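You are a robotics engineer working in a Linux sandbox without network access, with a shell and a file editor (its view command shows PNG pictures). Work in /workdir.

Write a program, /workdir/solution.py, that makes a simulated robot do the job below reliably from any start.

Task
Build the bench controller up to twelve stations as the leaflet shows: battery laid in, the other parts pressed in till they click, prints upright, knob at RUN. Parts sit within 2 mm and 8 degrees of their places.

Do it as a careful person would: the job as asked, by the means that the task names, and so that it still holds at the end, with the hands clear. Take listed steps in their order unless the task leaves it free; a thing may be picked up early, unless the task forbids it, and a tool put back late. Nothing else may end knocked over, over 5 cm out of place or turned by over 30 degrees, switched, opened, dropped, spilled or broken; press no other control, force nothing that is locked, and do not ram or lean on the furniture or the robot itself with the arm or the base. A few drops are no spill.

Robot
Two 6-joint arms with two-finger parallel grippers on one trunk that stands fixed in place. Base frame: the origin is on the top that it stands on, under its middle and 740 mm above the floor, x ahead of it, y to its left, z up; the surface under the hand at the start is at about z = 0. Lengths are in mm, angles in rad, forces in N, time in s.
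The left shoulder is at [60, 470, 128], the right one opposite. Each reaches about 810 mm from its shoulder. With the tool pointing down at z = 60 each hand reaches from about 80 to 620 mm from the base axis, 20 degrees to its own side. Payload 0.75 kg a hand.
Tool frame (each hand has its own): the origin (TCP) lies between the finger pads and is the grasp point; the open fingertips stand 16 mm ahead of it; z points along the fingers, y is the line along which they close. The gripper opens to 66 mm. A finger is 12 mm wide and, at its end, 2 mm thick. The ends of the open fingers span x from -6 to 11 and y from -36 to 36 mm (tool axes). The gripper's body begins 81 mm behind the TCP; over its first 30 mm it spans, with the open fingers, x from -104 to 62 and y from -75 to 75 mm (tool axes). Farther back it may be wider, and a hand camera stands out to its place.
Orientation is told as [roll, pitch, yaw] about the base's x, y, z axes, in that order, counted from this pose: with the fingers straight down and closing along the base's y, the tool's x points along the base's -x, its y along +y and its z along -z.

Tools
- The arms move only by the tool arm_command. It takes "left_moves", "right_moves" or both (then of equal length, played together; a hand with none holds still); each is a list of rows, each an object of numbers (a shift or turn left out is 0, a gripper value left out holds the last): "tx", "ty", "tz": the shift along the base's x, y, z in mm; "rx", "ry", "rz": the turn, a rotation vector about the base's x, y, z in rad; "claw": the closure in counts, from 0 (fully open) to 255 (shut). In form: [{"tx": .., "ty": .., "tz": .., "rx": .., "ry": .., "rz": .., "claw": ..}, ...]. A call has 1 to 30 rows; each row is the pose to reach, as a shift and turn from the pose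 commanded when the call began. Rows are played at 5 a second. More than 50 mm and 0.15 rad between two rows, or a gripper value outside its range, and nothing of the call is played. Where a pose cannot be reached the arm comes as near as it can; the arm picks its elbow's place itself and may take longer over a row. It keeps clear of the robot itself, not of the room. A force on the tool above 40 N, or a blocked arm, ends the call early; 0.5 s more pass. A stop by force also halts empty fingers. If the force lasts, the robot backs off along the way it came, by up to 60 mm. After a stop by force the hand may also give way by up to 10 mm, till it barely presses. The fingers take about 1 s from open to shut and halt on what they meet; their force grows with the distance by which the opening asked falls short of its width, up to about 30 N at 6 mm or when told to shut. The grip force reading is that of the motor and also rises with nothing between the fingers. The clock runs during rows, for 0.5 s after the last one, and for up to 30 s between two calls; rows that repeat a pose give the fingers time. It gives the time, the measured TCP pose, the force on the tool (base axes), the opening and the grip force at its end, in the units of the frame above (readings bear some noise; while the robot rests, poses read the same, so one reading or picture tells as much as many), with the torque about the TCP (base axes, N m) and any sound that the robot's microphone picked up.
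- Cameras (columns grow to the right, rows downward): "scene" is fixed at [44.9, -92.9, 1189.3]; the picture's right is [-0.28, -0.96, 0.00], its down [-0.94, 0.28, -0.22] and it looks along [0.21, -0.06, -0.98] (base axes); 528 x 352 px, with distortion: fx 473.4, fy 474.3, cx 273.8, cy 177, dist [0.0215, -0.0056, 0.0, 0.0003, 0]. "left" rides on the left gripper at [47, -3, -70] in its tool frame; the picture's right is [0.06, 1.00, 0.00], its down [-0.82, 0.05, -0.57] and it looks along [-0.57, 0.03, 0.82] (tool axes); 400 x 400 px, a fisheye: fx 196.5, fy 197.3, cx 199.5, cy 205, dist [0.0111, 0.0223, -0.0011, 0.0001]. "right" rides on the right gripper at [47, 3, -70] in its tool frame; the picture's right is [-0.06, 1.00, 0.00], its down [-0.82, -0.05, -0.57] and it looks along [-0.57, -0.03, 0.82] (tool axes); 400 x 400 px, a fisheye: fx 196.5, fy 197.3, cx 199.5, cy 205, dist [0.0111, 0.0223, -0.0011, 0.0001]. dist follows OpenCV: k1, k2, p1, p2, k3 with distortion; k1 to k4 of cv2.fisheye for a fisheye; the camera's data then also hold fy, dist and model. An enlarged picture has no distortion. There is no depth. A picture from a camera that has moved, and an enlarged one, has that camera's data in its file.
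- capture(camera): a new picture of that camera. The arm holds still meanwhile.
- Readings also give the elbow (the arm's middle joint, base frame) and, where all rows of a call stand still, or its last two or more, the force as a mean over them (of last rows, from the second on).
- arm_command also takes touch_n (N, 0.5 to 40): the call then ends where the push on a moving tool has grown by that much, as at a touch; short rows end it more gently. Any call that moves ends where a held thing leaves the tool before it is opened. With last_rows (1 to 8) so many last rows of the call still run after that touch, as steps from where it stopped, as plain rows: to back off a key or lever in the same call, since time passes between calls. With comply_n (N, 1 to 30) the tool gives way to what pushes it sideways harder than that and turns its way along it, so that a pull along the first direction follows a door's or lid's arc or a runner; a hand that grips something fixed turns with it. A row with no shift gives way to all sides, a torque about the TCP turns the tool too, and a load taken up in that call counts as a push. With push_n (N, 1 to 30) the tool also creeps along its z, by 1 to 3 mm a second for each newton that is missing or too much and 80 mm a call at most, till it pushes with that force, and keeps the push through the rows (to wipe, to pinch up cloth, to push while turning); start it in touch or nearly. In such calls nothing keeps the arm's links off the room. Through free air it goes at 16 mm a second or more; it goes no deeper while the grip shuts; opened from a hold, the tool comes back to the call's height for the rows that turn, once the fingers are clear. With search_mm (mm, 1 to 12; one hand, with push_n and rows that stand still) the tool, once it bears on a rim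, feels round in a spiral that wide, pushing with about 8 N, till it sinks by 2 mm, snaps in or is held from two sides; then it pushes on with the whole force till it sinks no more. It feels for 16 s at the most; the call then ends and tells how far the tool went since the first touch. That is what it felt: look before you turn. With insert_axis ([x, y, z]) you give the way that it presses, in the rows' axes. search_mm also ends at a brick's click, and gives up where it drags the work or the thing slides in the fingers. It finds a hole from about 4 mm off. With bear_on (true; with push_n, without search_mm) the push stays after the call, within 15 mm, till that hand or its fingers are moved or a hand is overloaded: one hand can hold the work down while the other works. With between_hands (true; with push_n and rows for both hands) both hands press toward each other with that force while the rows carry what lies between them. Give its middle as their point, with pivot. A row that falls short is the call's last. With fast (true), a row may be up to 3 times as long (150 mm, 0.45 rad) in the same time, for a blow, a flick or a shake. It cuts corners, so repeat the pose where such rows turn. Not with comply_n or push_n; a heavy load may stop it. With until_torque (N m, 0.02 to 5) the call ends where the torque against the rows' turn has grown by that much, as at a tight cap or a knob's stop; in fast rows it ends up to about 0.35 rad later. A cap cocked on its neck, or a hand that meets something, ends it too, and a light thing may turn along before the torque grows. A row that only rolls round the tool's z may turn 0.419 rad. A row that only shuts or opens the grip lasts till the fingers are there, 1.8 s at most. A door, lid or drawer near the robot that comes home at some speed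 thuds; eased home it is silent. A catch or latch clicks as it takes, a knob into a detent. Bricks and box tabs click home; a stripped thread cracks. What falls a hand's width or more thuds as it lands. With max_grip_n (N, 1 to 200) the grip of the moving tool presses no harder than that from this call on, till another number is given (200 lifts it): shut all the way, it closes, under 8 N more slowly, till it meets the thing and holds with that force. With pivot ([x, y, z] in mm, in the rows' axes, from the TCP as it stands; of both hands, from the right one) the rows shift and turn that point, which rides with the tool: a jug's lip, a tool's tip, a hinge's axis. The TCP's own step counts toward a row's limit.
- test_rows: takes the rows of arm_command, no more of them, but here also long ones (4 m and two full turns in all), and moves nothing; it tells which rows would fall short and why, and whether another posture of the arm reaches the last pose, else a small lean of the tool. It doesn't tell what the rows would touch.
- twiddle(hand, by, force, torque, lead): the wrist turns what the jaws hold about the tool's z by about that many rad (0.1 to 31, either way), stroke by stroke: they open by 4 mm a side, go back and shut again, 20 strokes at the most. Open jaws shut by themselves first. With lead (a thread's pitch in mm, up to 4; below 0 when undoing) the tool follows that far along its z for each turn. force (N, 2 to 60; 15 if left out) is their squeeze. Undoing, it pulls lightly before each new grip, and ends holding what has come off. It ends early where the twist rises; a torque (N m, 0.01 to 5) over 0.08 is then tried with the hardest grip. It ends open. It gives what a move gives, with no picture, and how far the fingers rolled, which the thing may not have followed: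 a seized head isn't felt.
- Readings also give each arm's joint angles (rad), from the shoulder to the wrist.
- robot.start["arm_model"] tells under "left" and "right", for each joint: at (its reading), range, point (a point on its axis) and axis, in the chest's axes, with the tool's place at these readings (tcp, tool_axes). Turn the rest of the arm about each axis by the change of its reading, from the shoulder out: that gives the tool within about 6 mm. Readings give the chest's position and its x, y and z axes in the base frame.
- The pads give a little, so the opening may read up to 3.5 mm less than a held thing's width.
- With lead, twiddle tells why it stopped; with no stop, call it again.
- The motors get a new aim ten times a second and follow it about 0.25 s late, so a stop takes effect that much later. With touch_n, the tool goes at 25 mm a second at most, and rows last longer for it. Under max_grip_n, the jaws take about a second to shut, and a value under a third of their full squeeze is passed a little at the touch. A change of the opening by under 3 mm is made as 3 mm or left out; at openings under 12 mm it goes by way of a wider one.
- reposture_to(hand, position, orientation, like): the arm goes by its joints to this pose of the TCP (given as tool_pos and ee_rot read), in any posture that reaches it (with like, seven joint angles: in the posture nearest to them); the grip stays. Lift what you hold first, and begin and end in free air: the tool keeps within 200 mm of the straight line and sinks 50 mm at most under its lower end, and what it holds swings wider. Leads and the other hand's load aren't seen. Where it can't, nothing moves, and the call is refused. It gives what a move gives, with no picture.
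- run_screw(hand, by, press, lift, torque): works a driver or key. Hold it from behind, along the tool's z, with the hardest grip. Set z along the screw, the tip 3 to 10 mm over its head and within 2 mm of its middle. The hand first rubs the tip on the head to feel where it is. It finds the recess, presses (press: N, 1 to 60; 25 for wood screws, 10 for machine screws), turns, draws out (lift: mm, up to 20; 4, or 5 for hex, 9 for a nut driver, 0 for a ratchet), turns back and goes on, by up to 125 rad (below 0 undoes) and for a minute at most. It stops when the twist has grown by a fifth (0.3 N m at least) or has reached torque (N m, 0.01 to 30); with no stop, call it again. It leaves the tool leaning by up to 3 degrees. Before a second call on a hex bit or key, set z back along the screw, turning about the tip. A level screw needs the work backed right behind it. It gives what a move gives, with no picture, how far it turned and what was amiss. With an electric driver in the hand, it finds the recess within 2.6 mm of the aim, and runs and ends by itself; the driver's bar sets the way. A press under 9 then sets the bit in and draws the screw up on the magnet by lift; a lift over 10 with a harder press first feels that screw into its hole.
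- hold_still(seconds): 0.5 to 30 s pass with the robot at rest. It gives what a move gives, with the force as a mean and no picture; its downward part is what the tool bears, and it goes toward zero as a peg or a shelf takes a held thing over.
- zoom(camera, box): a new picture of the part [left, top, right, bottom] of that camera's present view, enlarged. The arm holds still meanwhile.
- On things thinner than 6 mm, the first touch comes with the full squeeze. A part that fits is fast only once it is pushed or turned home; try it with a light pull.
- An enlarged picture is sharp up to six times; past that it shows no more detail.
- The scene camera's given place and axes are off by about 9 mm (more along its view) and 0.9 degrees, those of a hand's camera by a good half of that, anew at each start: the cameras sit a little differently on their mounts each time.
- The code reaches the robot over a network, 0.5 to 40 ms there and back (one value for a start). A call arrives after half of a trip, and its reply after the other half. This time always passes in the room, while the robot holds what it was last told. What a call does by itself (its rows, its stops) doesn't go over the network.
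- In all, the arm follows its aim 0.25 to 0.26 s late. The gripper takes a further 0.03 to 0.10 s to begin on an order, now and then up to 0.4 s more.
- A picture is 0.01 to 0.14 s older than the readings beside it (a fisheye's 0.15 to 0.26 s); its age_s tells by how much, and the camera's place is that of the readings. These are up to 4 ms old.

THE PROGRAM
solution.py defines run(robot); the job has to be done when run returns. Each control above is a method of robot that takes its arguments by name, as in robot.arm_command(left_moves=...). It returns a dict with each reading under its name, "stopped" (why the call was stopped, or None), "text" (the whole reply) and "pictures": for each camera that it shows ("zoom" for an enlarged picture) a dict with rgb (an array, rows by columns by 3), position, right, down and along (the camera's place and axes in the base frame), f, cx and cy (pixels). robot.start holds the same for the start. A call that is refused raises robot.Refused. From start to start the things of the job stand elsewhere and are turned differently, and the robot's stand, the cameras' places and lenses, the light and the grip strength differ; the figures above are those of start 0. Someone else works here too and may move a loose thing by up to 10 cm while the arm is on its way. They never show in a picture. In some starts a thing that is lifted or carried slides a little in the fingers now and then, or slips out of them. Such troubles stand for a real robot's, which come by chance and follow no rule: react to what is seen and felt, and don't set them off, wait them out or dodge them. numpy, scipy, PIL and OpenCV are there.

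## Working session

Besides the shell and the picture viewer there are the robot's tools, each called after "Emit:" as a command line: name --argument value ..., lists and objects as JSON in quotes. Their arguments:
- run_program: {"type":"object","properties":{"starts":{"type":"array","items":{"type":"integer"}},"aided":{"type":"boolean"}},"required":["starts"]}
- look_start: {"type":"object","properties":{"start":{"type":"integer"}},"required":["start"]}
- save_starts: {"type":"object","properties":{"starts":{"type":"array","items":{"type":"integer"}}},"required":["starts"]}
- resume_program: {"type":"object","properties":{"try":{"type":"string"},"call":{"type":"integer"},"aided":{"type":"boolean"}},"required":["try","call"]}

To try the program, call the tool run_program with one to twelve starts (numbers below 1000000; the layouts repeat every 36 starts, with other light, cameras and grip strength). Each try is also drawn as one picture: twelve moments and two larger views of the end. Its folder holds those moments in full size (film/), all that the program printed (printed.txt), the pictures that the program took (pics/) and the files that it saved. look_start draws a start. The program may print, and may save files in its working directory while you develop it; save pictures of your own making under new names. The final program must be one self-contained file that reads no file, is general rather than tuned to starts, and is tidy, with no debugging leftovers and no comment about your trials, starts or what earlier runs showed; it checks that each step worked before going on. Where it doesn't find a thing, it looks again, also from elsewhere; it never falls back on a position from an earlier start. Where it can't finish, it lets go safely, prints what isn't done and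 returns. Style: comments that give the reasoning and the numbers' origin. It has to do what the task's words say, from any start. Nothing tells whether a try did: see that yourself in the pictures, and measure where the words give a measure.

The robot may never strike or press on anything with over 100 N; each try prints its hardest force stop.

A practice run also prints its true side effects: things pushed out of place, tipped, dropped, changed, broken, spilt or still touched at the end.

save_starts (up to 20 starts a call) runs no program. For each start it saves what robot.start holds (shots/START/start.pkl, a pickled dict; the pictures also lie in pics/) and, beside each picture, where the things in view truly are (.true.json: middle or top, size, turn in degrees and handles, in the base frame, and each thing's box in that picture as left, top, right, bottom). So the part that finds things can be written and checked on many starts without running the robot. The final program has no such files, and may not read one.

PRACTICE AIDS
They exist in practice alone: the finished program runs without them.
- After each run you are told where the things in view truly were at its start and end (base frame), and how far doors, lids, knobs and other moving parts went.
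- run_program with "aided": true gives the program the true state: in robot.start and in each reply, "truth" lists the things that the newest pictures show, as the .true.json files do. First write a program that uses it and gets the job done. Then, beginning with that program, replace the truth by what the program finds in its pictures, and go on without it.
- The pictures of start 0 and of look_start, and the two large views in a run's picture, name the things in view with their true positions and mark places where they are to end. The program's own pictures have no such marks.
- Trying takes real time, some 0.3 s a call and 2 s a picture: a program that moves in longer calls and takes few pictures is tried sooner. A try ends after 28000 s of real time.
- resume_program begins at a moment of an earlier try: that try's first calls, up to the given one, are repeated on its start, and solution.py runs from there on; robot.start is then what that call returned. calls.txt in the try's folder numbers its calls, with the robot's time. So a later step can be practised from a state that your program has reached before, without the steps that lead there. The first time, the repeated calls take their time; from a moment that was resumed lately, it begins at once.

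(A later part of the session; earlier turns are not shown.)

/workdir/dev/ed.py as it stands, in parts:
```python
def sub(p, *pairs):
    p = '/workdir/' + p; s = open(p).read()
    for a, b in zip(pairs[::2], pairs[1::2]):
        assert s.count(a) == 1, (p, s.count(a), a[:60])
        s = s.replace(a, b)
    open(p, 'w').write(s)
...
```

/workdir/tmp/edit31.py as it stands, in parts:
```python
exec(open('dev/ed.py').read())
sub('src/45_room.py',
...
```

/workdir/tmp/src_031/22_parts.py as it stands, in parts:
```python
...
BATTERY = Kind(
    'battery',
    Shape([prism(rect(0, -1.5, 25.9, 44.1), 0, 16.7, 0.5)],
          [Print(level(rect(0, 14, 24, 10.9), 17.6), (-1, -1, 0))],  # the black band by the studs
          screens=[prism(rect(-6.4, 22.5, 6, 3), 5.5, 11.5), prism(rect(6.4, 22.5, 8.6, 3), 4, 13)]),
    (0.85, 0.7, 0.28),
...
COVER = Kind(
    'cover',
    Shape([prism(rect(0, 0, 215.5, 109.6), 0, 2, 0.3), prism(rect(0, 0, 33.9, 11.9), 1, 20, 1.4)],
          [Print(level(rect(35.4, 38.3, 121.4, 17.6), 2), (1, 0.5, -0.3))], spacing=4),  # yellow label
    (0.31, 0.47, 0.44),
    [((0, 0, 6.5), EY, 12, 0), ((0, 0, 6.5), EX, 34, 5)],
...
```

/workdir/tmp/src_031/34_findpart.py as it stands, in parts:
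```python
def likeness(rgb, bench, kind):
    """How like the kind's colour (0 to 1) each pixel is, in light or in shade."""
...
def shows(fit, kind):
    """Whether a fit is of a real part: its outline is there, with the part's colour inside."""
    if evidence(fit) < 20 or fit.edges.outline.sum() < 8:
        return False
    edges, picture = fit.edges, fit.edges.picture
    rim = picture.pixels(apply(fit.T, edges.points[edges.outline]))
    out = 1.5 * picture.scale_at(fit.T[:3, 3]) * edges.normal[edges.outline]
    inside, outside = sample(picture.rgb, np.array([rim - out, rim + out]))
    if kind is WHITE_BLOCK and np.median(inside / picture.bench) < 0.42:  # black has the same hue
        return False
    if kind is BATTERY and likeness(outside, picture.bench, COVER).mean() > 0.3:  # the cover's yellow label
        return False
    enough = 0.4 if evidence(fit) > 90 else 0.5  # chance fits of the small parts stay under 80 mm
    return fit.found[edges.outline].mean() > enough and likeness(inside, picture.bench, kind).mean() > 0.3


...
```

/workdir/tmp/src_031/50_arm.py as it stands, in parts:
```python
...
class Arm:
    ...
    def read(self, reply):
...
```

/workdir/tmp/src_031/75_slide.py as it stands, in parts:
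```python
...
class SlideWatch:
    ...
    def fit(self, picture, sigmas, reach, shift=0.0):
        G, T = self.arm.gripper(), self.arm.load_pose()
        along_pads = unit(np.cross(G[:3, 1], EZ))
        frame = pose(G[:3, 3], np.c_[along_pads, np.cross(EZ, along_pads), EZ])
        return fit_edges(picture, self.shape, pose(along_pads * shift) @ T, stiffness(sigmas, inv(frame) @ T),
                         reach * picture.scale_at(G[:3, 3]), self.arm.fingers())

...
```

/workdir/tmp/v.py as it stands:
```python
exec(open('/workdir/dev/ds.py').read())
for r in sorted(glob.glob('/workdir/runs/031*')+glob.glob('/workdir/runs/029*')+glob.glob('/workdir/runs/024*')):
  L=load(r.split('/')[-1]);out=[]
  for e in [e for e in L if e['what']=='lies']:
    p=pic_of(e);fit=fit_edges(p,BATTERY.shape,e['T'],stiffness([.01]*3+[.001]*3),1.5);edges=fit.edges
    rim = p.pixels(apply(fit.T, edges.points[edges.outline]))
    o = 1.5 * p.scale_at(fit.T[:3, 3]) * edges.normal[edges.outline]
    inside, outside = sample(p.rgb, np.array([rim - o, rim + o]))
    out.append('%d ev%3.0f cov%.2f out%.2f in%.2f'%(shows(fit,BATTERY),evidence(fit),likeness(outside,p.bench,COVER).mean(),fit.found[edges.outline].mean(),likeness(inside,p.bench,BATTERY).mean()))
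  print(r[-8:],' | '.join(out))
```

```bash
cd /workdir && export OMP_NUM_THREADS=1; python - <<'E'
exec(open('dev/ed.py').read())
sub('src/34_findpart.py','''    if kind is BATTERY and likeness(outside, picture.bench, COVER).mean() > 0.3:  # the cover's yellow label
        return False
''','''    # On the bench, yellow amid dark green is the cover's label; the housing's decks are green as well.
    if kind is BATTERY and fit.T[2, 3] < 45 and likeness(outside, picture.bench, COVER).mean() > 0.3:
        return False
''')
E
python tmp/v.py | sed 's/ ev[^|]*//g'; dev/final.sh; cat src/10_shapes.py src/20_housing.py src/30_vision.py
```

```text
start118 1| 1| 1
_start72 1| 0| 1
_start73 1| 0| 0
_start75 1| 1| 1
_start76 1| 0| 0
_start89 1| 1| 1
start125 1| 1| 1
_start56 1| 1| 1
_start58 1| 1| 0
_start84 1| 0| 1
_start85 1| 0| 1
start121 1| 1| 1
start125 1| 0| 1
_start56 1| 1| 1
_start58 1| 1| 1
_start84 1| 1| 0| 1| 1| 1
_start85 1| 1| 1
undefined set()
unused ['_', '__init__', 'run', 'vote']
longest 119 lines 2295
# ---------------------------------------------------------------------------------------------
# Shapes: convex solids with flat prints on them, and the edges that a camera sees of them.
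# ---------------------------------------------------------------------------------------------

def rect(x, y, width, depth):
    return np.array([[-1, -1], [1, -1], [1, 1], [-1, 1]]) * [width / 2, depth / 2] + [x, y]


def circle(x, y, diameter, sides=24):
    a = np.arange(sides) * 2 * math.pi / sides
    return np.c_[np.cos(a), np.sin(a)] * diameter / 2 + [x, y]


def keyed(width, depth, cut):
    """A rectangle with its back right corner cut off, as the plug-in parts are keyed."""
    x, y = width / 2, depth / 2
    return np.array([[-x, -y], [x, -y], [x, y - cut], [x - cut, y], [-x, y]])


def level(outline, z):
    return np.c_[outline, np.full(len(outline), float(z))]


def face_normal(corners):
    return unit(np.cross(corners, np.roll(corners, -1, 0)).sum(0))


class Solid:
    """A convex body between two anticlockwise rings of corners; rounding is its edges' radius."""

    def __init__(self, low, high, rounding=0.0):
        n = len(low)
        self.rounding = rounding
        self.corners = np.vstack([low, high])
        self.faces = [np.array([low[i], low[(i + 1) % n], high[(i + 1) % n], high[i]])
                      for i in range(n)] + [low[::-1], high]
        self.normals = np.array([face_normal(f) for f in self.faces])
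        self.offsets = (self.corners @ self.normals.T).max(0)
        self.edges = []
        for i in range(n):
            j, side = (i + 1) % n, self.normals[i]
            self.edges += [(low[i], low[j], side, self.normals[n]),
                           (high[i], high[j], side, self.normals[n + 1]),
                           (low[i], high[i], side, self.normals[(i - 1) % n])]

    def contains(self, points):
        return (points @ self.normals.T < self.offsets).all(1)

    def hides(self, points, eye, grow=-0.15):
        """Which points it hides from the eye, when grown by that much on all sides."""
        outside = points @ self.normals.T - (self.offsets + grow)
        rate = (eye - points) @ self.normals.T
        cross = -outside / np.where(np.abs(rate) < 1e-9, 1e-9, rate)
        enter = np.where(rate < 0, cross, 0).max(1, initial=0)
        leave = np.where(rate >= 0, cross, 1).min(1, initial=1)
        return enter < leave


def prism(outline, z0, z1, rounding=0.0):
    return Solid(level(outline, z0), level(outline, z1), rounding)


class Print:
    """A flat patch, anticlockwise from outside.

    contrast is its colour less that around it (zero if that varies); a faint one may not show.
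    """

    def __init__(self, corners, contrast, tag='', faint=False):
        self.corners, self.contrast, self.tag, self.faint = corners, unit(contrast), tag, faint
        self.normal = face_normal(corners)


class Shape:
    """Solids and prints, with their edges cut into pieces about `spacing` long."""

    def __init__(self, solids, prints=(), spacing=2.5, screens=()):
        self.solids, self.prints, self.screens = list(solids), list(prints), list(screens)
        self.corners = np.vstack([s.corners for s in self.solids])
        self.middle = (self.corners.min(0) + self.corners.max(0)) / 2
        self.radius = np.linalg.norm(self.corners - self.middle, axis=1).max()
        lines = [(a, b, n1, n2, s.rounding, np.zeros(3), '', False, i)
                 for i, s in enumerate(self.solids) for a, b, n1, n2 in s.edges]
        lines += [(a, b, p.normal, p.normal, 0.0, p.contrast, p.tag, not p.faint, -1)
                  for p in self.prints for a, b in zip(p.corners, np.roll(p.corners, -1, 0))]
        pieces = []
        for a, b, n1, n2, rounding, *looks in lines:
            along, length = unit(b - a), np.linalg.norm(b - a)
            straight = max(0.85 * length - 2 * rounding, 0.5 * length)  # corners blur
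            count = max(1, round(straight / spacing))
            axis = (a + b) / 2 - rounding * (n1 + n2) / (1 + n1 @ n2)
            pieces += [(axis + along * straight * ((k + 0.5) / count - 0.5), along,
                        straight / count, n1, n2, rounding, *looks) for k in range(count)]
        (self.axis, self.along, self.length, self.n1, self.n2, self.rounding, self.contrast,
         self.tag, self.bold, self.owner) = map(np.array, zip(*pieces))
        # The facets of a round side meet at under 25 degrees and show only as its outline.
        self.sharp = (self.n1 == self.n2).all(1) | ((self.n1 * self.n2).sum(1) < math.cos(25 * DEG))

    def edges_from(self, eye):
        """The edge pieces that show: their numbers, middles, outward normals, and if outline."""
        ray = unit(eye - self.axis)
        f1, f2 = (ray * self.n1).sum(1), (ray * self.n2).sum(1)
        outline = (f1 > 0) != (f2 > 0)
        # A crease of a face seen nearly edge-on would be mixed up with the outline beside it.
        k = np.flatnonzero(outline | (self.sharp & (np.minimum(f1, f2) > 0.12)))
        outline, mean = outline[k], unit(self.n1[k] + self.n2[k])
        out = unit(np.cross(self.along[k], ray[k]))
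        out[outline & ((out * mean).sum(1) < 0)] *= -1
        points = self.axis[k] + self.rounding[k, None] * np.where(outline[:, None], out, mean)
        shown = np.ones(len(k), bool)
        for solid in self.screens:
            shown &= ~solid.hides(points, eye)
        for i, solid in enumerate(self.solids if len(self.solids) > 1 else []):
            shown &= ~solid.hides(points, eye) | (self.owner[k] == i)
        return k[shown], points[shown], out[shown], outline[shown]


# ---------------------------------------------------------------------------------------------
# The housing, measured by triangulation with the hand cameras. Its frame: the origin on the
# bench under its middle, x to the right as its prints read, y to the back, z up.
# ---------------------------------------------------------------------------------------------

LIGHTER, DARKER = np.ones(3), -np.ones(3)
HOUSING_SIZE = (294, 226)
RIM_Z, PANEL_Z = 85.0, 78.2
LEAFLET_SLOPE = 60 * DEG
SOCKET_DEPTH, SOCKET_MARGIN = 6.0, 7.2  # a socket is 3 mm of wall and 0.6 mm of play wider a side


def socket_prints(name, x, y, floor, size, contrast, pins):
    """A socket's rim, and its gold contacts, which show only while it is empty."""
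    rim = rect(x, y, size[0] + SOCKET_MARGIN, size[1] + SOCKET_MARGIN)
    return [Print(level(rim, floor + SOCKET_DEPTH), contrast)] + [
        Print(level(rect(x + side * pin, y, 2.4, 8.2), floor + 0.2), (1, 0.8, 0.1), tag=name)
        for pin in pins for side in (-1, 1)]


def housing_shape():
    prints = [Print(level(outline, PANEL_Z), contrast) for outline, contrast in
              [(rect(34, 57.5, 208, 93), LIGHTER), (rect(-18, 80.9, 64, 34), DARKER),
               (rect(-18, 80.9, 57, 28.2), LIGHTER), (rect(-18, 45.9, 96, 22.1), DARKER)]
              + [(circle(-54.5 + 24.3 * i, 46, 16.1, 16), LIGHTER) for i in range(4)]
              + [(circle(x, y, 2.6, 4), DARKER) for x, y in circle(88, 58, 46.3, 8)]]
    prints.append(Print(level(rect(49, -36, 179.2, 51.2), 52), LIGHTER))  # the six bays as one
    for i in range(6):
        x = -26 + 30 * i
        prints += socket_prints(f'bay {i + 1}', x, -36, 46, (22, 44), LIGHTER, (2.06, 6.17))[1:]
        prints += socket_prints(f'terminal {i + 1}', x, -83, 58, (20, 16), (-0.5, 1, 0), (3.68,))
    prints += socket_prints('fuse', -56, -36, 46, (16, 30), (-0.5, 0, 1), (3,))
    prints += socket_prints('common terminal', -56, -83, 58, (20, 16), LIGHTER, (3.68,))
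    prints += socket_prints('sensor link', -110, 3, 68, (22, 16), (1, 0.3, 0), (4,))
    prints += socket_prints('battery', -110, 66.5, 68, (26, 48), LIGHTER, ())
    for i, y in enumerate((-44, -86)):
        prints += [Print(level(circle(-110, y, 27.2), 73), LIGHTER),
                   Print(level(circle(-110, y, 19.3), 71.8), DARKER, tag=f'cap {i + 1}')]
    walls = [rect(0, -110.5, 294, 5), rect(0, 111.5, 294, 3), rect(-145.5, 0, 3, 226),
             rect(145, 0, 4, 226), rect(34, 5, 224, 3), rect(-76.2, -52, 3, 116)]
    screens = [prism(w, 0, RIM_Z - 0.5) for w in walls] + [
        prism(rect(34, 58, 216, 100), 0, 78), prism(rect(-110, 0, 68, 220), 0, 68),
        prism(rect(34, -83, 210, 23), 0, 58)]
    return Shape([prism(rect(0, 0, *HOUSING_SIZE), 12, RIM_Z + 0.4, rounding=1.2)], prints, 6, screens)


HOUSING = housing_shape()
HOUSING_OUTLINE = Shape(HOUSING.solids, HOUSING.prints[:4], 6)  # nothing that repeats


# ---------------------------------------------------------------------------------------------
# Measuring a shape's pose in a picture by its edges.
# ---------------------------------------------------------------------------------------------

class Picture:
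    """An enlarged picture, which is free of distortion.

    camera is its pose in the base frame, and bench the colour that the bench has in it.
    """

    def __init__(self, data, camera, bench=None):
        self.rgb = data['rgb'].astype(np.float32)
        self.f, self.centre = data['f'], np.array([data['cx'], data['cy']])
        self.size = np.array(self.rgb.shape[1::-1])
        self.camera, self.bench = camera, bench

    def project(self, points):
        """Pixels of points that are given in the camera's frame."""
        return points[..., :2] / np.maximum(points[..., 2:], 1e-3) * self.f + self.centre

    def pixels(self, points):
        """Pixels of points that are given in the base frame."""
        return self.project(apply(inv(self.camera), points))

    def scale_at(self, point):
        """Pixels per mm at a point of the base frame."""
        return self.f / max((point - self.camera[:3, 3]) @ self.camera[:3, 2], 20)

    def holds(self, pixels, margin=2):
        return ((pixels >= margin) & (pixels <= self.size - 1 - margin)).all(-1)

    def on_level(self, pixels, z):
        """Where the rays through these pixels meet the height z."""
        flat = (np.asarray(pixels) - self.centre) / self.f
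        rays = np.concatenate([flat, np.ones_like(flat[..., :1])], -1) @ self.camera[:3, :3].T
        eye = self.camera[:3, 3]
        return eye + rays * (z - eye[2]) / np.minimum(rays[..., 2:], -1e-3)


def stated_camera(data):
    """A camera's pose as a picture's data state it; their rounded axes are squared up."""
    U, _, V = np.linalg.svd(np.array([data['right'], data['down'], data['along']]).T)
    return pose(data['position'], U @ V)


def sample(image, pixels):
    pixels = pixels.astype(np.float32)
    return cv2.remap(image, pixels[..., 0], pixels[..., 1], cv2.INTER_LINEAR,
                     borderMode=cv2.BORDER_REPLICATE)


class Edges:
    """The edge pieces of a shape at pose T that lie in a picture.

    blockers are (solid, pose) pairs that may stand in the way; prints whose tag is in `covered`
    are left out.
    """

    def __init__(self, picture, shape, T, blockers=(), covered=()):
        seen = inv(picture.camera) @ T
        k, points, out, outline = shape.edges_from(inv(seen)[:3, 3])
        in_camera = apply(seen, points)
        keep = picture.holds(picture.project(in_camera)) & (in_camera[:, 2] > 20)
        if covered:
            keep &= ~np.isin(shape.tag[k], list(covered))
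        for solid, place in blockers:
            back = inv(place)
            keep &= ~solid.hides(apply(back @ T, points), apply(back, picture.camera[:3, 3]), 0.5)
        self.picture, self.shape = picture, shape
        self.index, self.points, self.outline = k[keep], points[keep], outline[keep]
        self.pixels = picture.project(in_camera[keep])
        half = shape.along[self.index] * shape.length[self.index, None] / 2
        self.half = picture.project(apply(seen, self.points + half)) - self.pixels
        self.normal = unit(self.half[:, ::-1] * [1, -1])
        outward = picture.project(apply(seen, self.points + 0.1 * out[keep])) - self.pixels
        self.normal[(self.normal * outward).sum(1) < 0] *= -1

    def candidates(self, reach, most=4):
        """Offsets (px) and strengths (0 to 1) of the clearest steps across each piece."""
        across = np.arange(-math.ceil(reach) - 8, math.ceil(reach) + 9)
        line = self.pixels[:, None] + across[:, None] * self.normal[:, None]
        profile = np.mean([sample(self.picture.rgb, line + t * self.half[:, None])
                           for t in np.linspace(-0.86, 0.86, 7)], 0)
        # Taking off the broad slope leaves sharp steps and drops soft shadows.
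        broad, narrow = (ndimage.gaussian_filter1d(profile, width, axis=1, order=1, mode='nearest')
                         for width in (4.0, 1.0))
        fall, contrast = -narrow, self.shape.contrast[self.index]
        slope = np.where(contrast.any(1)[:, None], (fall * contrast[:, None]).sum(2),
                         np.linalg.norm(fall, axis=2))
        a, b, c = slope[:, 6:-8], slope[:, 7:-7], slope[:, 8:-6]
        floor = 0.8 + 0.006 * profile[:, 7:-7].mean(2)  # what grain gives, in grey levels a pixel
        sharp = b - np.maximum((broad * unit(narrow)).sum(2), 0)[:, 7:-7]
        clear = np.where((b > a) & (b >= c) & (sharp > 0), sharp / floor, 0)
        offset = across[7:-7] + 0.5 * (a - c) / np.minimum(a - 2 * b + c, -1e-6)
        best = np.argsort(-clear, 1)[:, :most]
        clear, offset = np.take_along_axis(clear, best, 1), np.take_along_axis(offset, best, 1)
        # Sharpening leaves faint echoes beside a strong step, so each counts against the strongest.
        strength = clear ** 2 / (clear ** 2 + 1 + (0.25 * clear[:, :1]) ** 2)
        return np.where(clear > 0, offset, 0), strength

    def match(self, T, offset, strength, spread):
        """The normal equations for a step from pose T, and how well each piece is found there.

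        Each piece is drawn to all its candidates by their likelihood, so clutter and missing
        edges do little harm.
        """
        picture, seen = self.picture, inv(self.picture.camera) @ T
        X = apply(seen, self.points)
        miss = offset - ((picture.project(X) - self.pixels) * self.normal).sum(1)[:, None]
        like = strength * np.exp(-0.5 * (miss / spread) ** 2)
        share = like / (like.sum(1, keepdims=True) + 0.15)
        depth = -(self.normal * X[:, :2]).sum(1) / X[:, 2]
        push = np.c_[self.normal, depth] * (picture.f / X[:, 2:]) @ seen[:3, :3]
        noise = max(spread, 1.0)  # pieces of one edge err together, so none is trusted to under a pixel
        J = np.c_[push, np.cross(self.points, push)] / noise
        slack = np.hypot(0.8, 0.15 * picture.f / X[:, 2:])  # the shapes are true to about 0.15 mm
        return ((J * share.sum(1)[:, None]).T @ J, J.T @ (share * miss).sum(1) / noise,
                (strength * np.exp(-0.5 * (miss / slack) ** 2)).max(1))


class Fit:
    """A shape's pose in the base frame as found in one picture.

    support is the share of its edges that were found, count how many were looked for, and
    information the inverse covariance that they give, for a step in the shape's own frame.
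    """

    def __init__(self, T, support=0.0, count=0, information=None, edges=None, found=None):
        self.T, self.support, self.count = T, support, count
        self.information, self.edges, self.found = information, edges, found


def fit_views(views, shape, T, hold, reach, covered=(), prior=None):
    """Moves the pose T till the shape's edges lie on those in the views; returns a fit for each.

    A view is a picture and its blockers. The search begins `reach` pixels to either side and
    narrows by halves. `hold` (see stiffness) ties the result to `prior`, or to T.
    """
    prior = T if prior is None else prior
    while True:
        sights = [Edges(picture, shape, T, blockers, covered) for picture, blockers in views]
        sights = [(edges, *edges.candidates(reach + 1)) for edges in sights if len(edges.index) >= 8]
        if not sights:
            return [Fit(T)]
        for spread in np.maximum(reach * np.array([0.6, 0.5, 0.4, 0.3]), 0.6):
            information, pull, found = zip(*[edges.match(T, *steps, spread) for edges, *steps in sights])
            T = T @ step(np.linalg.solve(sum(information) + hold.T @ hold,
                                         sum(pull) - hold.T @ hold @ unstep(inv(prior) @ T)))
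        if reach <= 2:
            return [Fit(T, f.mean(), len(f), i, sight[0], f) for sight, i, f in zip(sights, information, found)]
        reach = max(reach / 2, 2)


def fit_edges(picture, shape, T, hold, reach, blockers=(), covered=(), prior=None):
    return fit_views([(picture, blockers)], shape, T, hold, reach, covered, prior)[0]
```

```bash
cd /workdir && cat src/32_findhousing.py src/36_tumbled.py src/55_calibration.py; grep -n "note\|trace\|open(\|pickle\|import " solution.py
```

```text
def top_view(picture, T, size, scale):
    """The picture laid on the x-y plane of pose T (size in mm, scale in px/mm), and its mask."""
    u, v = np.meshgrid(*[(np.arange(round(s * scale)) + 0.5) / scale - s / 2 for s in size])
    pixels = picture.pixels(apply(T, np.dstack([u, v, 0 * u])))
    return sample(picture.rgb, np.clip(pixels, -9, 9999)), picture.holds(pixels, 0)


def find_housing(picture, blockers=()):
    """Finds the housing, which faces the robot somewhere in front of it, by its light panel."""
    scale, size, plane = 0.25, np.array([900, 1300]), pose((350, 0, PANEL_Z))
    view, mask = top_view(picture, plane, size, 2 * scale)
    grey = np.where(mask, view.mean(2), picture.rgb.mean()).astype(np.float32)
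    grey = cv2.GaussianBlur(cv2.resize(grey, None, fx=0.5, fy=0.5), (0, 0), 1)
    # Greys as against the bench's: the box, the panel, its key bar and its display.
    patches = [(rect(0, 0, 320, 252), 0.8), (rect(0, 0, *HOUSING_SIZE), 0.25),
               (rect(34, 57.5, 208, 93), 0.9), (rect(-18, 46, 96, 22), 0.5), (rect(-18, 81, 64, 34), 0.5)]
    guesses = []
    for yaw in np.arange(-150, -29, 6) * DEG:
        pattern = np.zeros((103, 103), np.float32)
        for outline, value in patches:
            corners = outline @ turn(EZ * yaw)[:2, :2].T * scale + 51
            cv2.fillConvexPoly(pattern, np.round(corners * 8).astype(np.int32), value, shift=3)
        window = (pattern > 0) / np.count_nonzero(pattern)
        pattern[pattern > 0] -= pattern[pattern > 0].mean()
        variance = cv2.filter2D(grey * grey, -1, window) - cv2.filter2D(grey, -1, window) ** 2
        _, score, _, at = cv2.minMaxLoc(cv2.filter2D(grey, -1, pattern) / np.sqrt(variance + 100))
        shift = (np.array(at) + 0.5) / scale - size / 2
        guesses.append((score, plane @ pose((*shift, -PANEL_Z), turn(EZ * yaw))))
    fits = []
    for _, T in sorted(guesses, key=lambda g: -g[0])[:4]:
        pixel = picture.f / np.linalg.norm(T[:3, 3] - picture.camera[:3, 3])
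        hold = stiffness([20, 20, 20, 0.06, 0.06, 0.1])
        rough = fit_edges(picture, HOUSING_OUTLINE, T, hold, max(20 * pixel, 6), blockers)
        fits.append(fit_edges(picture, HOUSING, rough.T, hold, 4, blockers))
    return max(fits, key=lambda fit: fit.support * fit.count)


def find_leaflet(views, housing):
    """The leaflet's pose in the housing's frame: x along its foot, y up its slope.

    It stands behind the housing, and the two dark figures in its lowest row give it away.
    """
    spots = np.array(list(itertools.product(np.arange(-204, 205, 12), np.arange(12, 97, 12))))
    dark = (np.abs(np.abs(spots) - [101, 53]) < [46, 33]).all(1)
    shifts = level(np.array(list(itertools.product(range(-140, 141, 4), range(160, 341, 3)))), 0)
    turns = [pose(R=turn(EZ * yaw * DEG) @ turn(EX * LEAFLET_SLOPE)) for yaw in range(-16, 17)]
    scores = np.zeros((len(turns), len(shifts)))
    for picture, blockers in views:
        grey = cv2.GaussianBlur(picture.rgb.mean(2), (0, 0), 1)
        for solid, place in blockers:
            outline = cv2.convexHull(picture.pixels(apply(place, solid.corners)).astype(np.int32))
            cv2.fillConvexPoly(grey, outline, float(np.median(picture.rgb)))
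        for score, T in zip(scores, turns):
            seen = sample(grey, picture.pixels(apply(housing, apply(T, level(spots, 0)) + shifts[:, None])))
            score += seen[:, ~dark].mean(1) - seen[:, dark].mean(1)
    row, column = np.unravel_index(scores.argmax(), scores.shape)
    return pose(shifts[column]) @ turns[row]


# ---------------------------------------------------------------------------------------------
# Finding a part that has fallen into the housing or against something, and so lies at any height
# and tilt. That takes several views.
# ---------------------------------------------------------------------------------------------

def fine_detail(rgb, width):
    """Lines and prints about so many pixels wide, evened out for light and contrast, but not for grain."""
    tone = np.sqrt(rgb.mean(2) + 5)
    detail = cv2.GaussianBlur(tone, (0, 0), width) - cv2.GaussianBlur(tone, (0, 0), 2.4 * width)
    return detail / np.sqrt(cv2.GaussianBlur(detail ** 2, (0, 0), 5 * width) + (width / 15) ** 2)


def directions(count):
    """Unit vectors spread evenly over the sphere along a golden-angle spiral, from the top down."""
    z, angle = 1 - (2 * np.arange(count) + 1) / count, np.arange(count) * math.pi * (3 - math.sqrt(5))
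    return np.c_[np.sqrt(1 - z * z) * np.cos(angle), np.sqrt(1 - z * z) * np.sin(angle), z]


def edge_planes(picture, pixels, blur):
    """How clear an edge (0 to 1) runs by each pixel, and the normal of its plane through the eye."""
    smooth = cv2.GaussianBlur(picture.rgb, (0, 0), 1)
    gradient = (cv2.Sobel(smooth, -1, 1, 0) + 1j * cv2.Sobel(smooth, -1, 0, 1)) / 8
    doubled = (gradient ** 2).sum(2)  # squaring doubles the angle, so that rises and falls add up
    size = np.abs(doubled) + 1e-6
    ridge = np.maximum(size - 1.1 * cv2.GaussianBlur(size, (0, 0), 2), 0)  # soft shadows have none
    doubled *= ridge / size / (size + 2)  # a faint edge counts like a strong one; grain stays under 2
    doubled = sample(cv2.GaussianBlur(np.dstack([doubled.real, doubled.imag]), (0, 0), blur), pixels) @ [1, 1j]
    across, flat = np.exp(0.5j * np.angle(doubled)), (pixels - picture.centre) @ [1, 1j] / picture.f
    normals = unit(np.dstack([across.real, across.imag, -(flat / across).real]))
    return np.minimum(3.5 * blur * np.abs(doubled), 1), normals @ picture.camera[:3, :3].T


class Volume:
    """A grid of points (z, y, x) within reach of a centre, and how likely a part is at each.

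    The views agree in their fine detail at the height of whatever is there. Where they agree
    better in what should be free air than on the known things below, something lies on these.
    """

    def __init__(self, views, kind, room, centre, reach, pitch):
        self.views, self.kind, self.centre, self.pitch = views, kind, centre, pitch
        self.half = np.ceil(np.array(reach) / pitch).astype(int)
        self.cells = np.moveaxis(np.indices(2 * self.half[::-1] + 1)[::-1], 0, -1) - self.half
        self.points = centre + pitch * self.cells
        self.free = np.minimum(self.points[..., 2], [
            room.distances(layer.reshape(-1, 3)).min(0).reshape(layer.shape[:2]) for layer in self.points])
        agreement, colour = map(np.array, zip(*map(self.compare, self.points.mean((1, 2)))))
        odd = (agreement * (self.free > 2.5)).max(0) - (agreement * (self.free <= 2.5)).max(0)
        self.likely = ndimage.gaussian_filter((odd + 0.6 * colour) * (self.free > 1), 0.28 * kind.shape.radius / pitch)

    def compare(self, middle):
        """For one level of the grid: the views' mean correlation, and their likeness to the part's colour."""
        details, colour, count = [], 0, 0
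        for picture, _ in self.views:
            rgb, mask = top_view(picture, pose(middle), (2 * self.half[:2] + 1) * self.pitch, 3 / self.pitch)
            details.append(fine_detail(rgb, 0.8) * mask)
            colour = colour + likeness(rgb[1::3, 1::3], picture.bench, self.kind) * mask[1::3, 1::3]
            count = count + mask[1::3, 1::3]
        count = np.maximum(count, 4)  # what few views show counts less
        products = cv2.GaussianBlur(sum(details) ** 2 - sum(np.square(details)), (0, 0), 3)[1::3, 1::3]
        return products / count / (count - 1), colour / count

    def spots(self):
        """The two likeliest places; a part gives over 0.5, and a bare place of another colour about 0.1."""
        peaks = (self.likely == ndimage.maximum_filter(self.likely, 21)) & (self.likely > 0.3)
        return self.points[peaks][np.argsort(-self.likely[peaks])[:2]]

    def votes(self, lines):
        """For each of these directions and each point, how well the views show an edge there."""
        votes = np.zeros((len(lines), self.free.size), np.float32)
        for picture, _ in self.views:
            pixels = picture.pixels(self.points.reshape(len(self.points), -1, 3))
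            strength, normals = edge_planes(picture, pixels, 0.55 * self.pitch * picture.scale_at(self.centre))
            weight = picture.holds(pixels) / len(self.views)
            for vote, line in zip(votes, lines):  # clutter gives up to 0.25 by chance
                vote += (weight * (strength / (1 + (normals @ line / 0.2) ** 2) - 0.25)).ravel()
        votes[:, self.free.ravel() < 1] = -0.125  # edges on known things are theirs
        return votes

    def poses(self, most=60):
        """The poses, of all in steps of 15 degrees, whose upper edges gather the most votes."""
        shape, lines = self.kind.shape, directions(140)[:70]
        votes, strides = self.votes(lines), np.cumprod([1, *(2 * self.half[:2] + 1)])
        fits_in = (np.abs(self.cells) <= self.half - math.ceil(shape.radius / self.pitch)).all(3).ravel()
        first, last = np.flatnonzero(fits_in)[[0, -1]]
        head_start = np.where(fits_in, 5 * self.likely.ravel(), -99)[first:last].astype(np.float32)
        poses = []
        for up in directions(180):
            tipped = turn(unit(np.cross(up, EZ)) * math.acos(up[2]))
            pieces, middles, _, _ = shape.edges_from(shape.middle + 200 * up)
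            for yaw in range(0, 360, 15):
                R, score = turn(EZ * yaw * DEG) @ tipped, head_start.copy()
                offsets = np.round((middles[::2] - shape.middle) @ R.T / self.pitch).astype(int) @ strides
                for line, offset in zip(np.abs(shape.along[pieces[::2]] @ R.T @ lines.T).argmax(1), offsets):
                    score += votes[line, first + offset:last + offset]
                poses.append((score.max(), pose(self.points.reshape(-1, 3)[first + score.argmax()], R)))
        return [T @ pose(-shape.middle) for _, T in sorted(poses, key=lambda entry: -entry[0])[:most]]


def find_tumbled(views, kind, room, spot):
    """The fits, one for each view, of the pose near a spot that best explains them all."""
    radius, hold = kind.shape.radius, stiffness([3, 3, 3, 0.15, 0.15, 0.15], pose(-kind.shape.middle))
    volume = Volume(views, kind, room, spot, (1.6 * radius, 1.6 * radius, radius + 22), radius / 16)
    reach = (2 + radius / 14) * views[0][0].scale_at(spot)
    return max((fit_views(views, kind.shape, T, hold, reach) for T in volume.poses()),
               key=lambda fits: sum(map(evidence, fits)))


class Calibration:
    """Solves for both arms' joint offsets and camera mounts, and for the housing's place.

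    The fingertips lie millimetres and degrees from where they are read, but a constant offset
    at each joint accounts for that to about 0.5 mm. Every sighting of the housing, which stands
    still, tells of the offsets, and every sighting of the fingers tells of the mount.
    """

    # Spreads of the unknowns. For each arm: the offsets, the wrist's being the larger, the
    # mount's stated errors, and a shift and tilt of the whole arm.
    # Then the housing, which stands level on the bench.
    SPREADS = np.array(([0.012] * 3 + [0.04] * 3 + [5] * 3 + [0.008] * 3
                        + [5, 5, 1.5, 0.004, 0.004, 0.001]) * 2
                       + [30, 30, 0.3, 0.001, 0.001, 0.1])

    def __init__(self, arms, housing):
        self.arms, self.sightings, self.x = arms, [], np.zeros(42)
        self.first = self.housing = pose(housing[:3, 3] * [1, 1, 0], turn(EZ * rotvec(housing)[2]))

    def add(self, arm, picture, fit, of_fingers=False):
        seen = inv(picture.camera) @ fit.T
        # On top of the picture's own errors, the readings are good to 0.2 mm and 1 mrad.
        play = np.linalg.inv(stiffness([0.2] * 3 + [0.001] * 3, seen))
        covariance = 2 * np.linalg.inv(fit.information + 1e-3 * np.eye(6)) + play @ play.T
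        if of_fingers:  # their shape is too roughly known to tell how the camera is turned
            covariance += np.diag([0, 0, 0, 0.01, 0.01, 0.01]) ** 2
        weight = np.linalg.inv(np.linalg.cholesky(covariance))
        self.sightings.append((arm, None if of_fingers else arm.q, seen, weight))
        for _ in range(10):
            if self.improve() < 0.003:
                break

    def improve(self):
        """One Gauss-Newton step, in which sightings that disagree with the rest count less."""
        normal, pull = np.diag(self.SPREADS ** -2), -self.x / self.SPREADS ** 2
        for arm, q, seen, weight in self.sightings:
            J, at = np.zeros((6, 42)), 18 * self.arms.index(arm)
            J[:, at + 6:at + 12] = stiffness(np.ones(6), inv(seen))
            if q is None:
                miss = unstep(inv(arm.mount @ seen))
            else:
                T = arm.gripper(q) @ arm.mount @ seen
                miss = unstep(inv(T) @ self.housing)
                J[:, at:at + 6] = np.kron(np.eye(2), T[:3, :3].T) @ arm.jacobian(q + arm.offsets, T[:3, 3])
                J[:, at + 12:at + 18] = stiffness(np.ones(6), inv(T) @ pose(arm.shoulder))
                J[:, 36:] = -np.eye(6)
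            J, miss = weight @ J, weight @ miss
            share = min(1, 4 / max(np.linalg.norm(miss), 1e-9))
            normal, pull = normal + share * J.T @ J, pull + share * J.T @ miss
        change = np.linalg.solve(normal, pull)
        self.x = self.x + change
        for arm, x in zip(self.arms, self.x[:36].reshape(2, 18)):
            arm.offsets, arm.mount = x[:6], arm.stated_mount @ step(x[6:12])
            arm.stand = pose(arm.shoulder) @ step(x[12:]) @ pose(-arm.shoulder)
        self.housing = self.first @ step(self.x[36:])
        return np.abs(change / self.SPREADS).max()


10:import copy
11:import itertools
12:import math
14:import cv2
15:import numpy as np
16:from scipy import ndimage
```

```bash
cd /workdir && cp solution.py tmp/final_032.py && rm -rf tmp/src_031 && cp -r src tmp/src_032 && md5sum solution.py && ls runs | sed 's/.*start//' | sort -n | uniq | tr '\n' ' '
```

```text
5929b02599f142d1bc4f84f01c597db5  solution.py
0 1 2 3 4 5 6 7 8 9 10 11 12 13 14 15 16 17 18 19 20 21 22 23 24 25 26 27 36 37 38 39 40 41 42 43 44 45 46 47 48 49 50 51 53 56 58 72 73 75 76 80 82 84 85 86 89 108 118 121 125 144 
```

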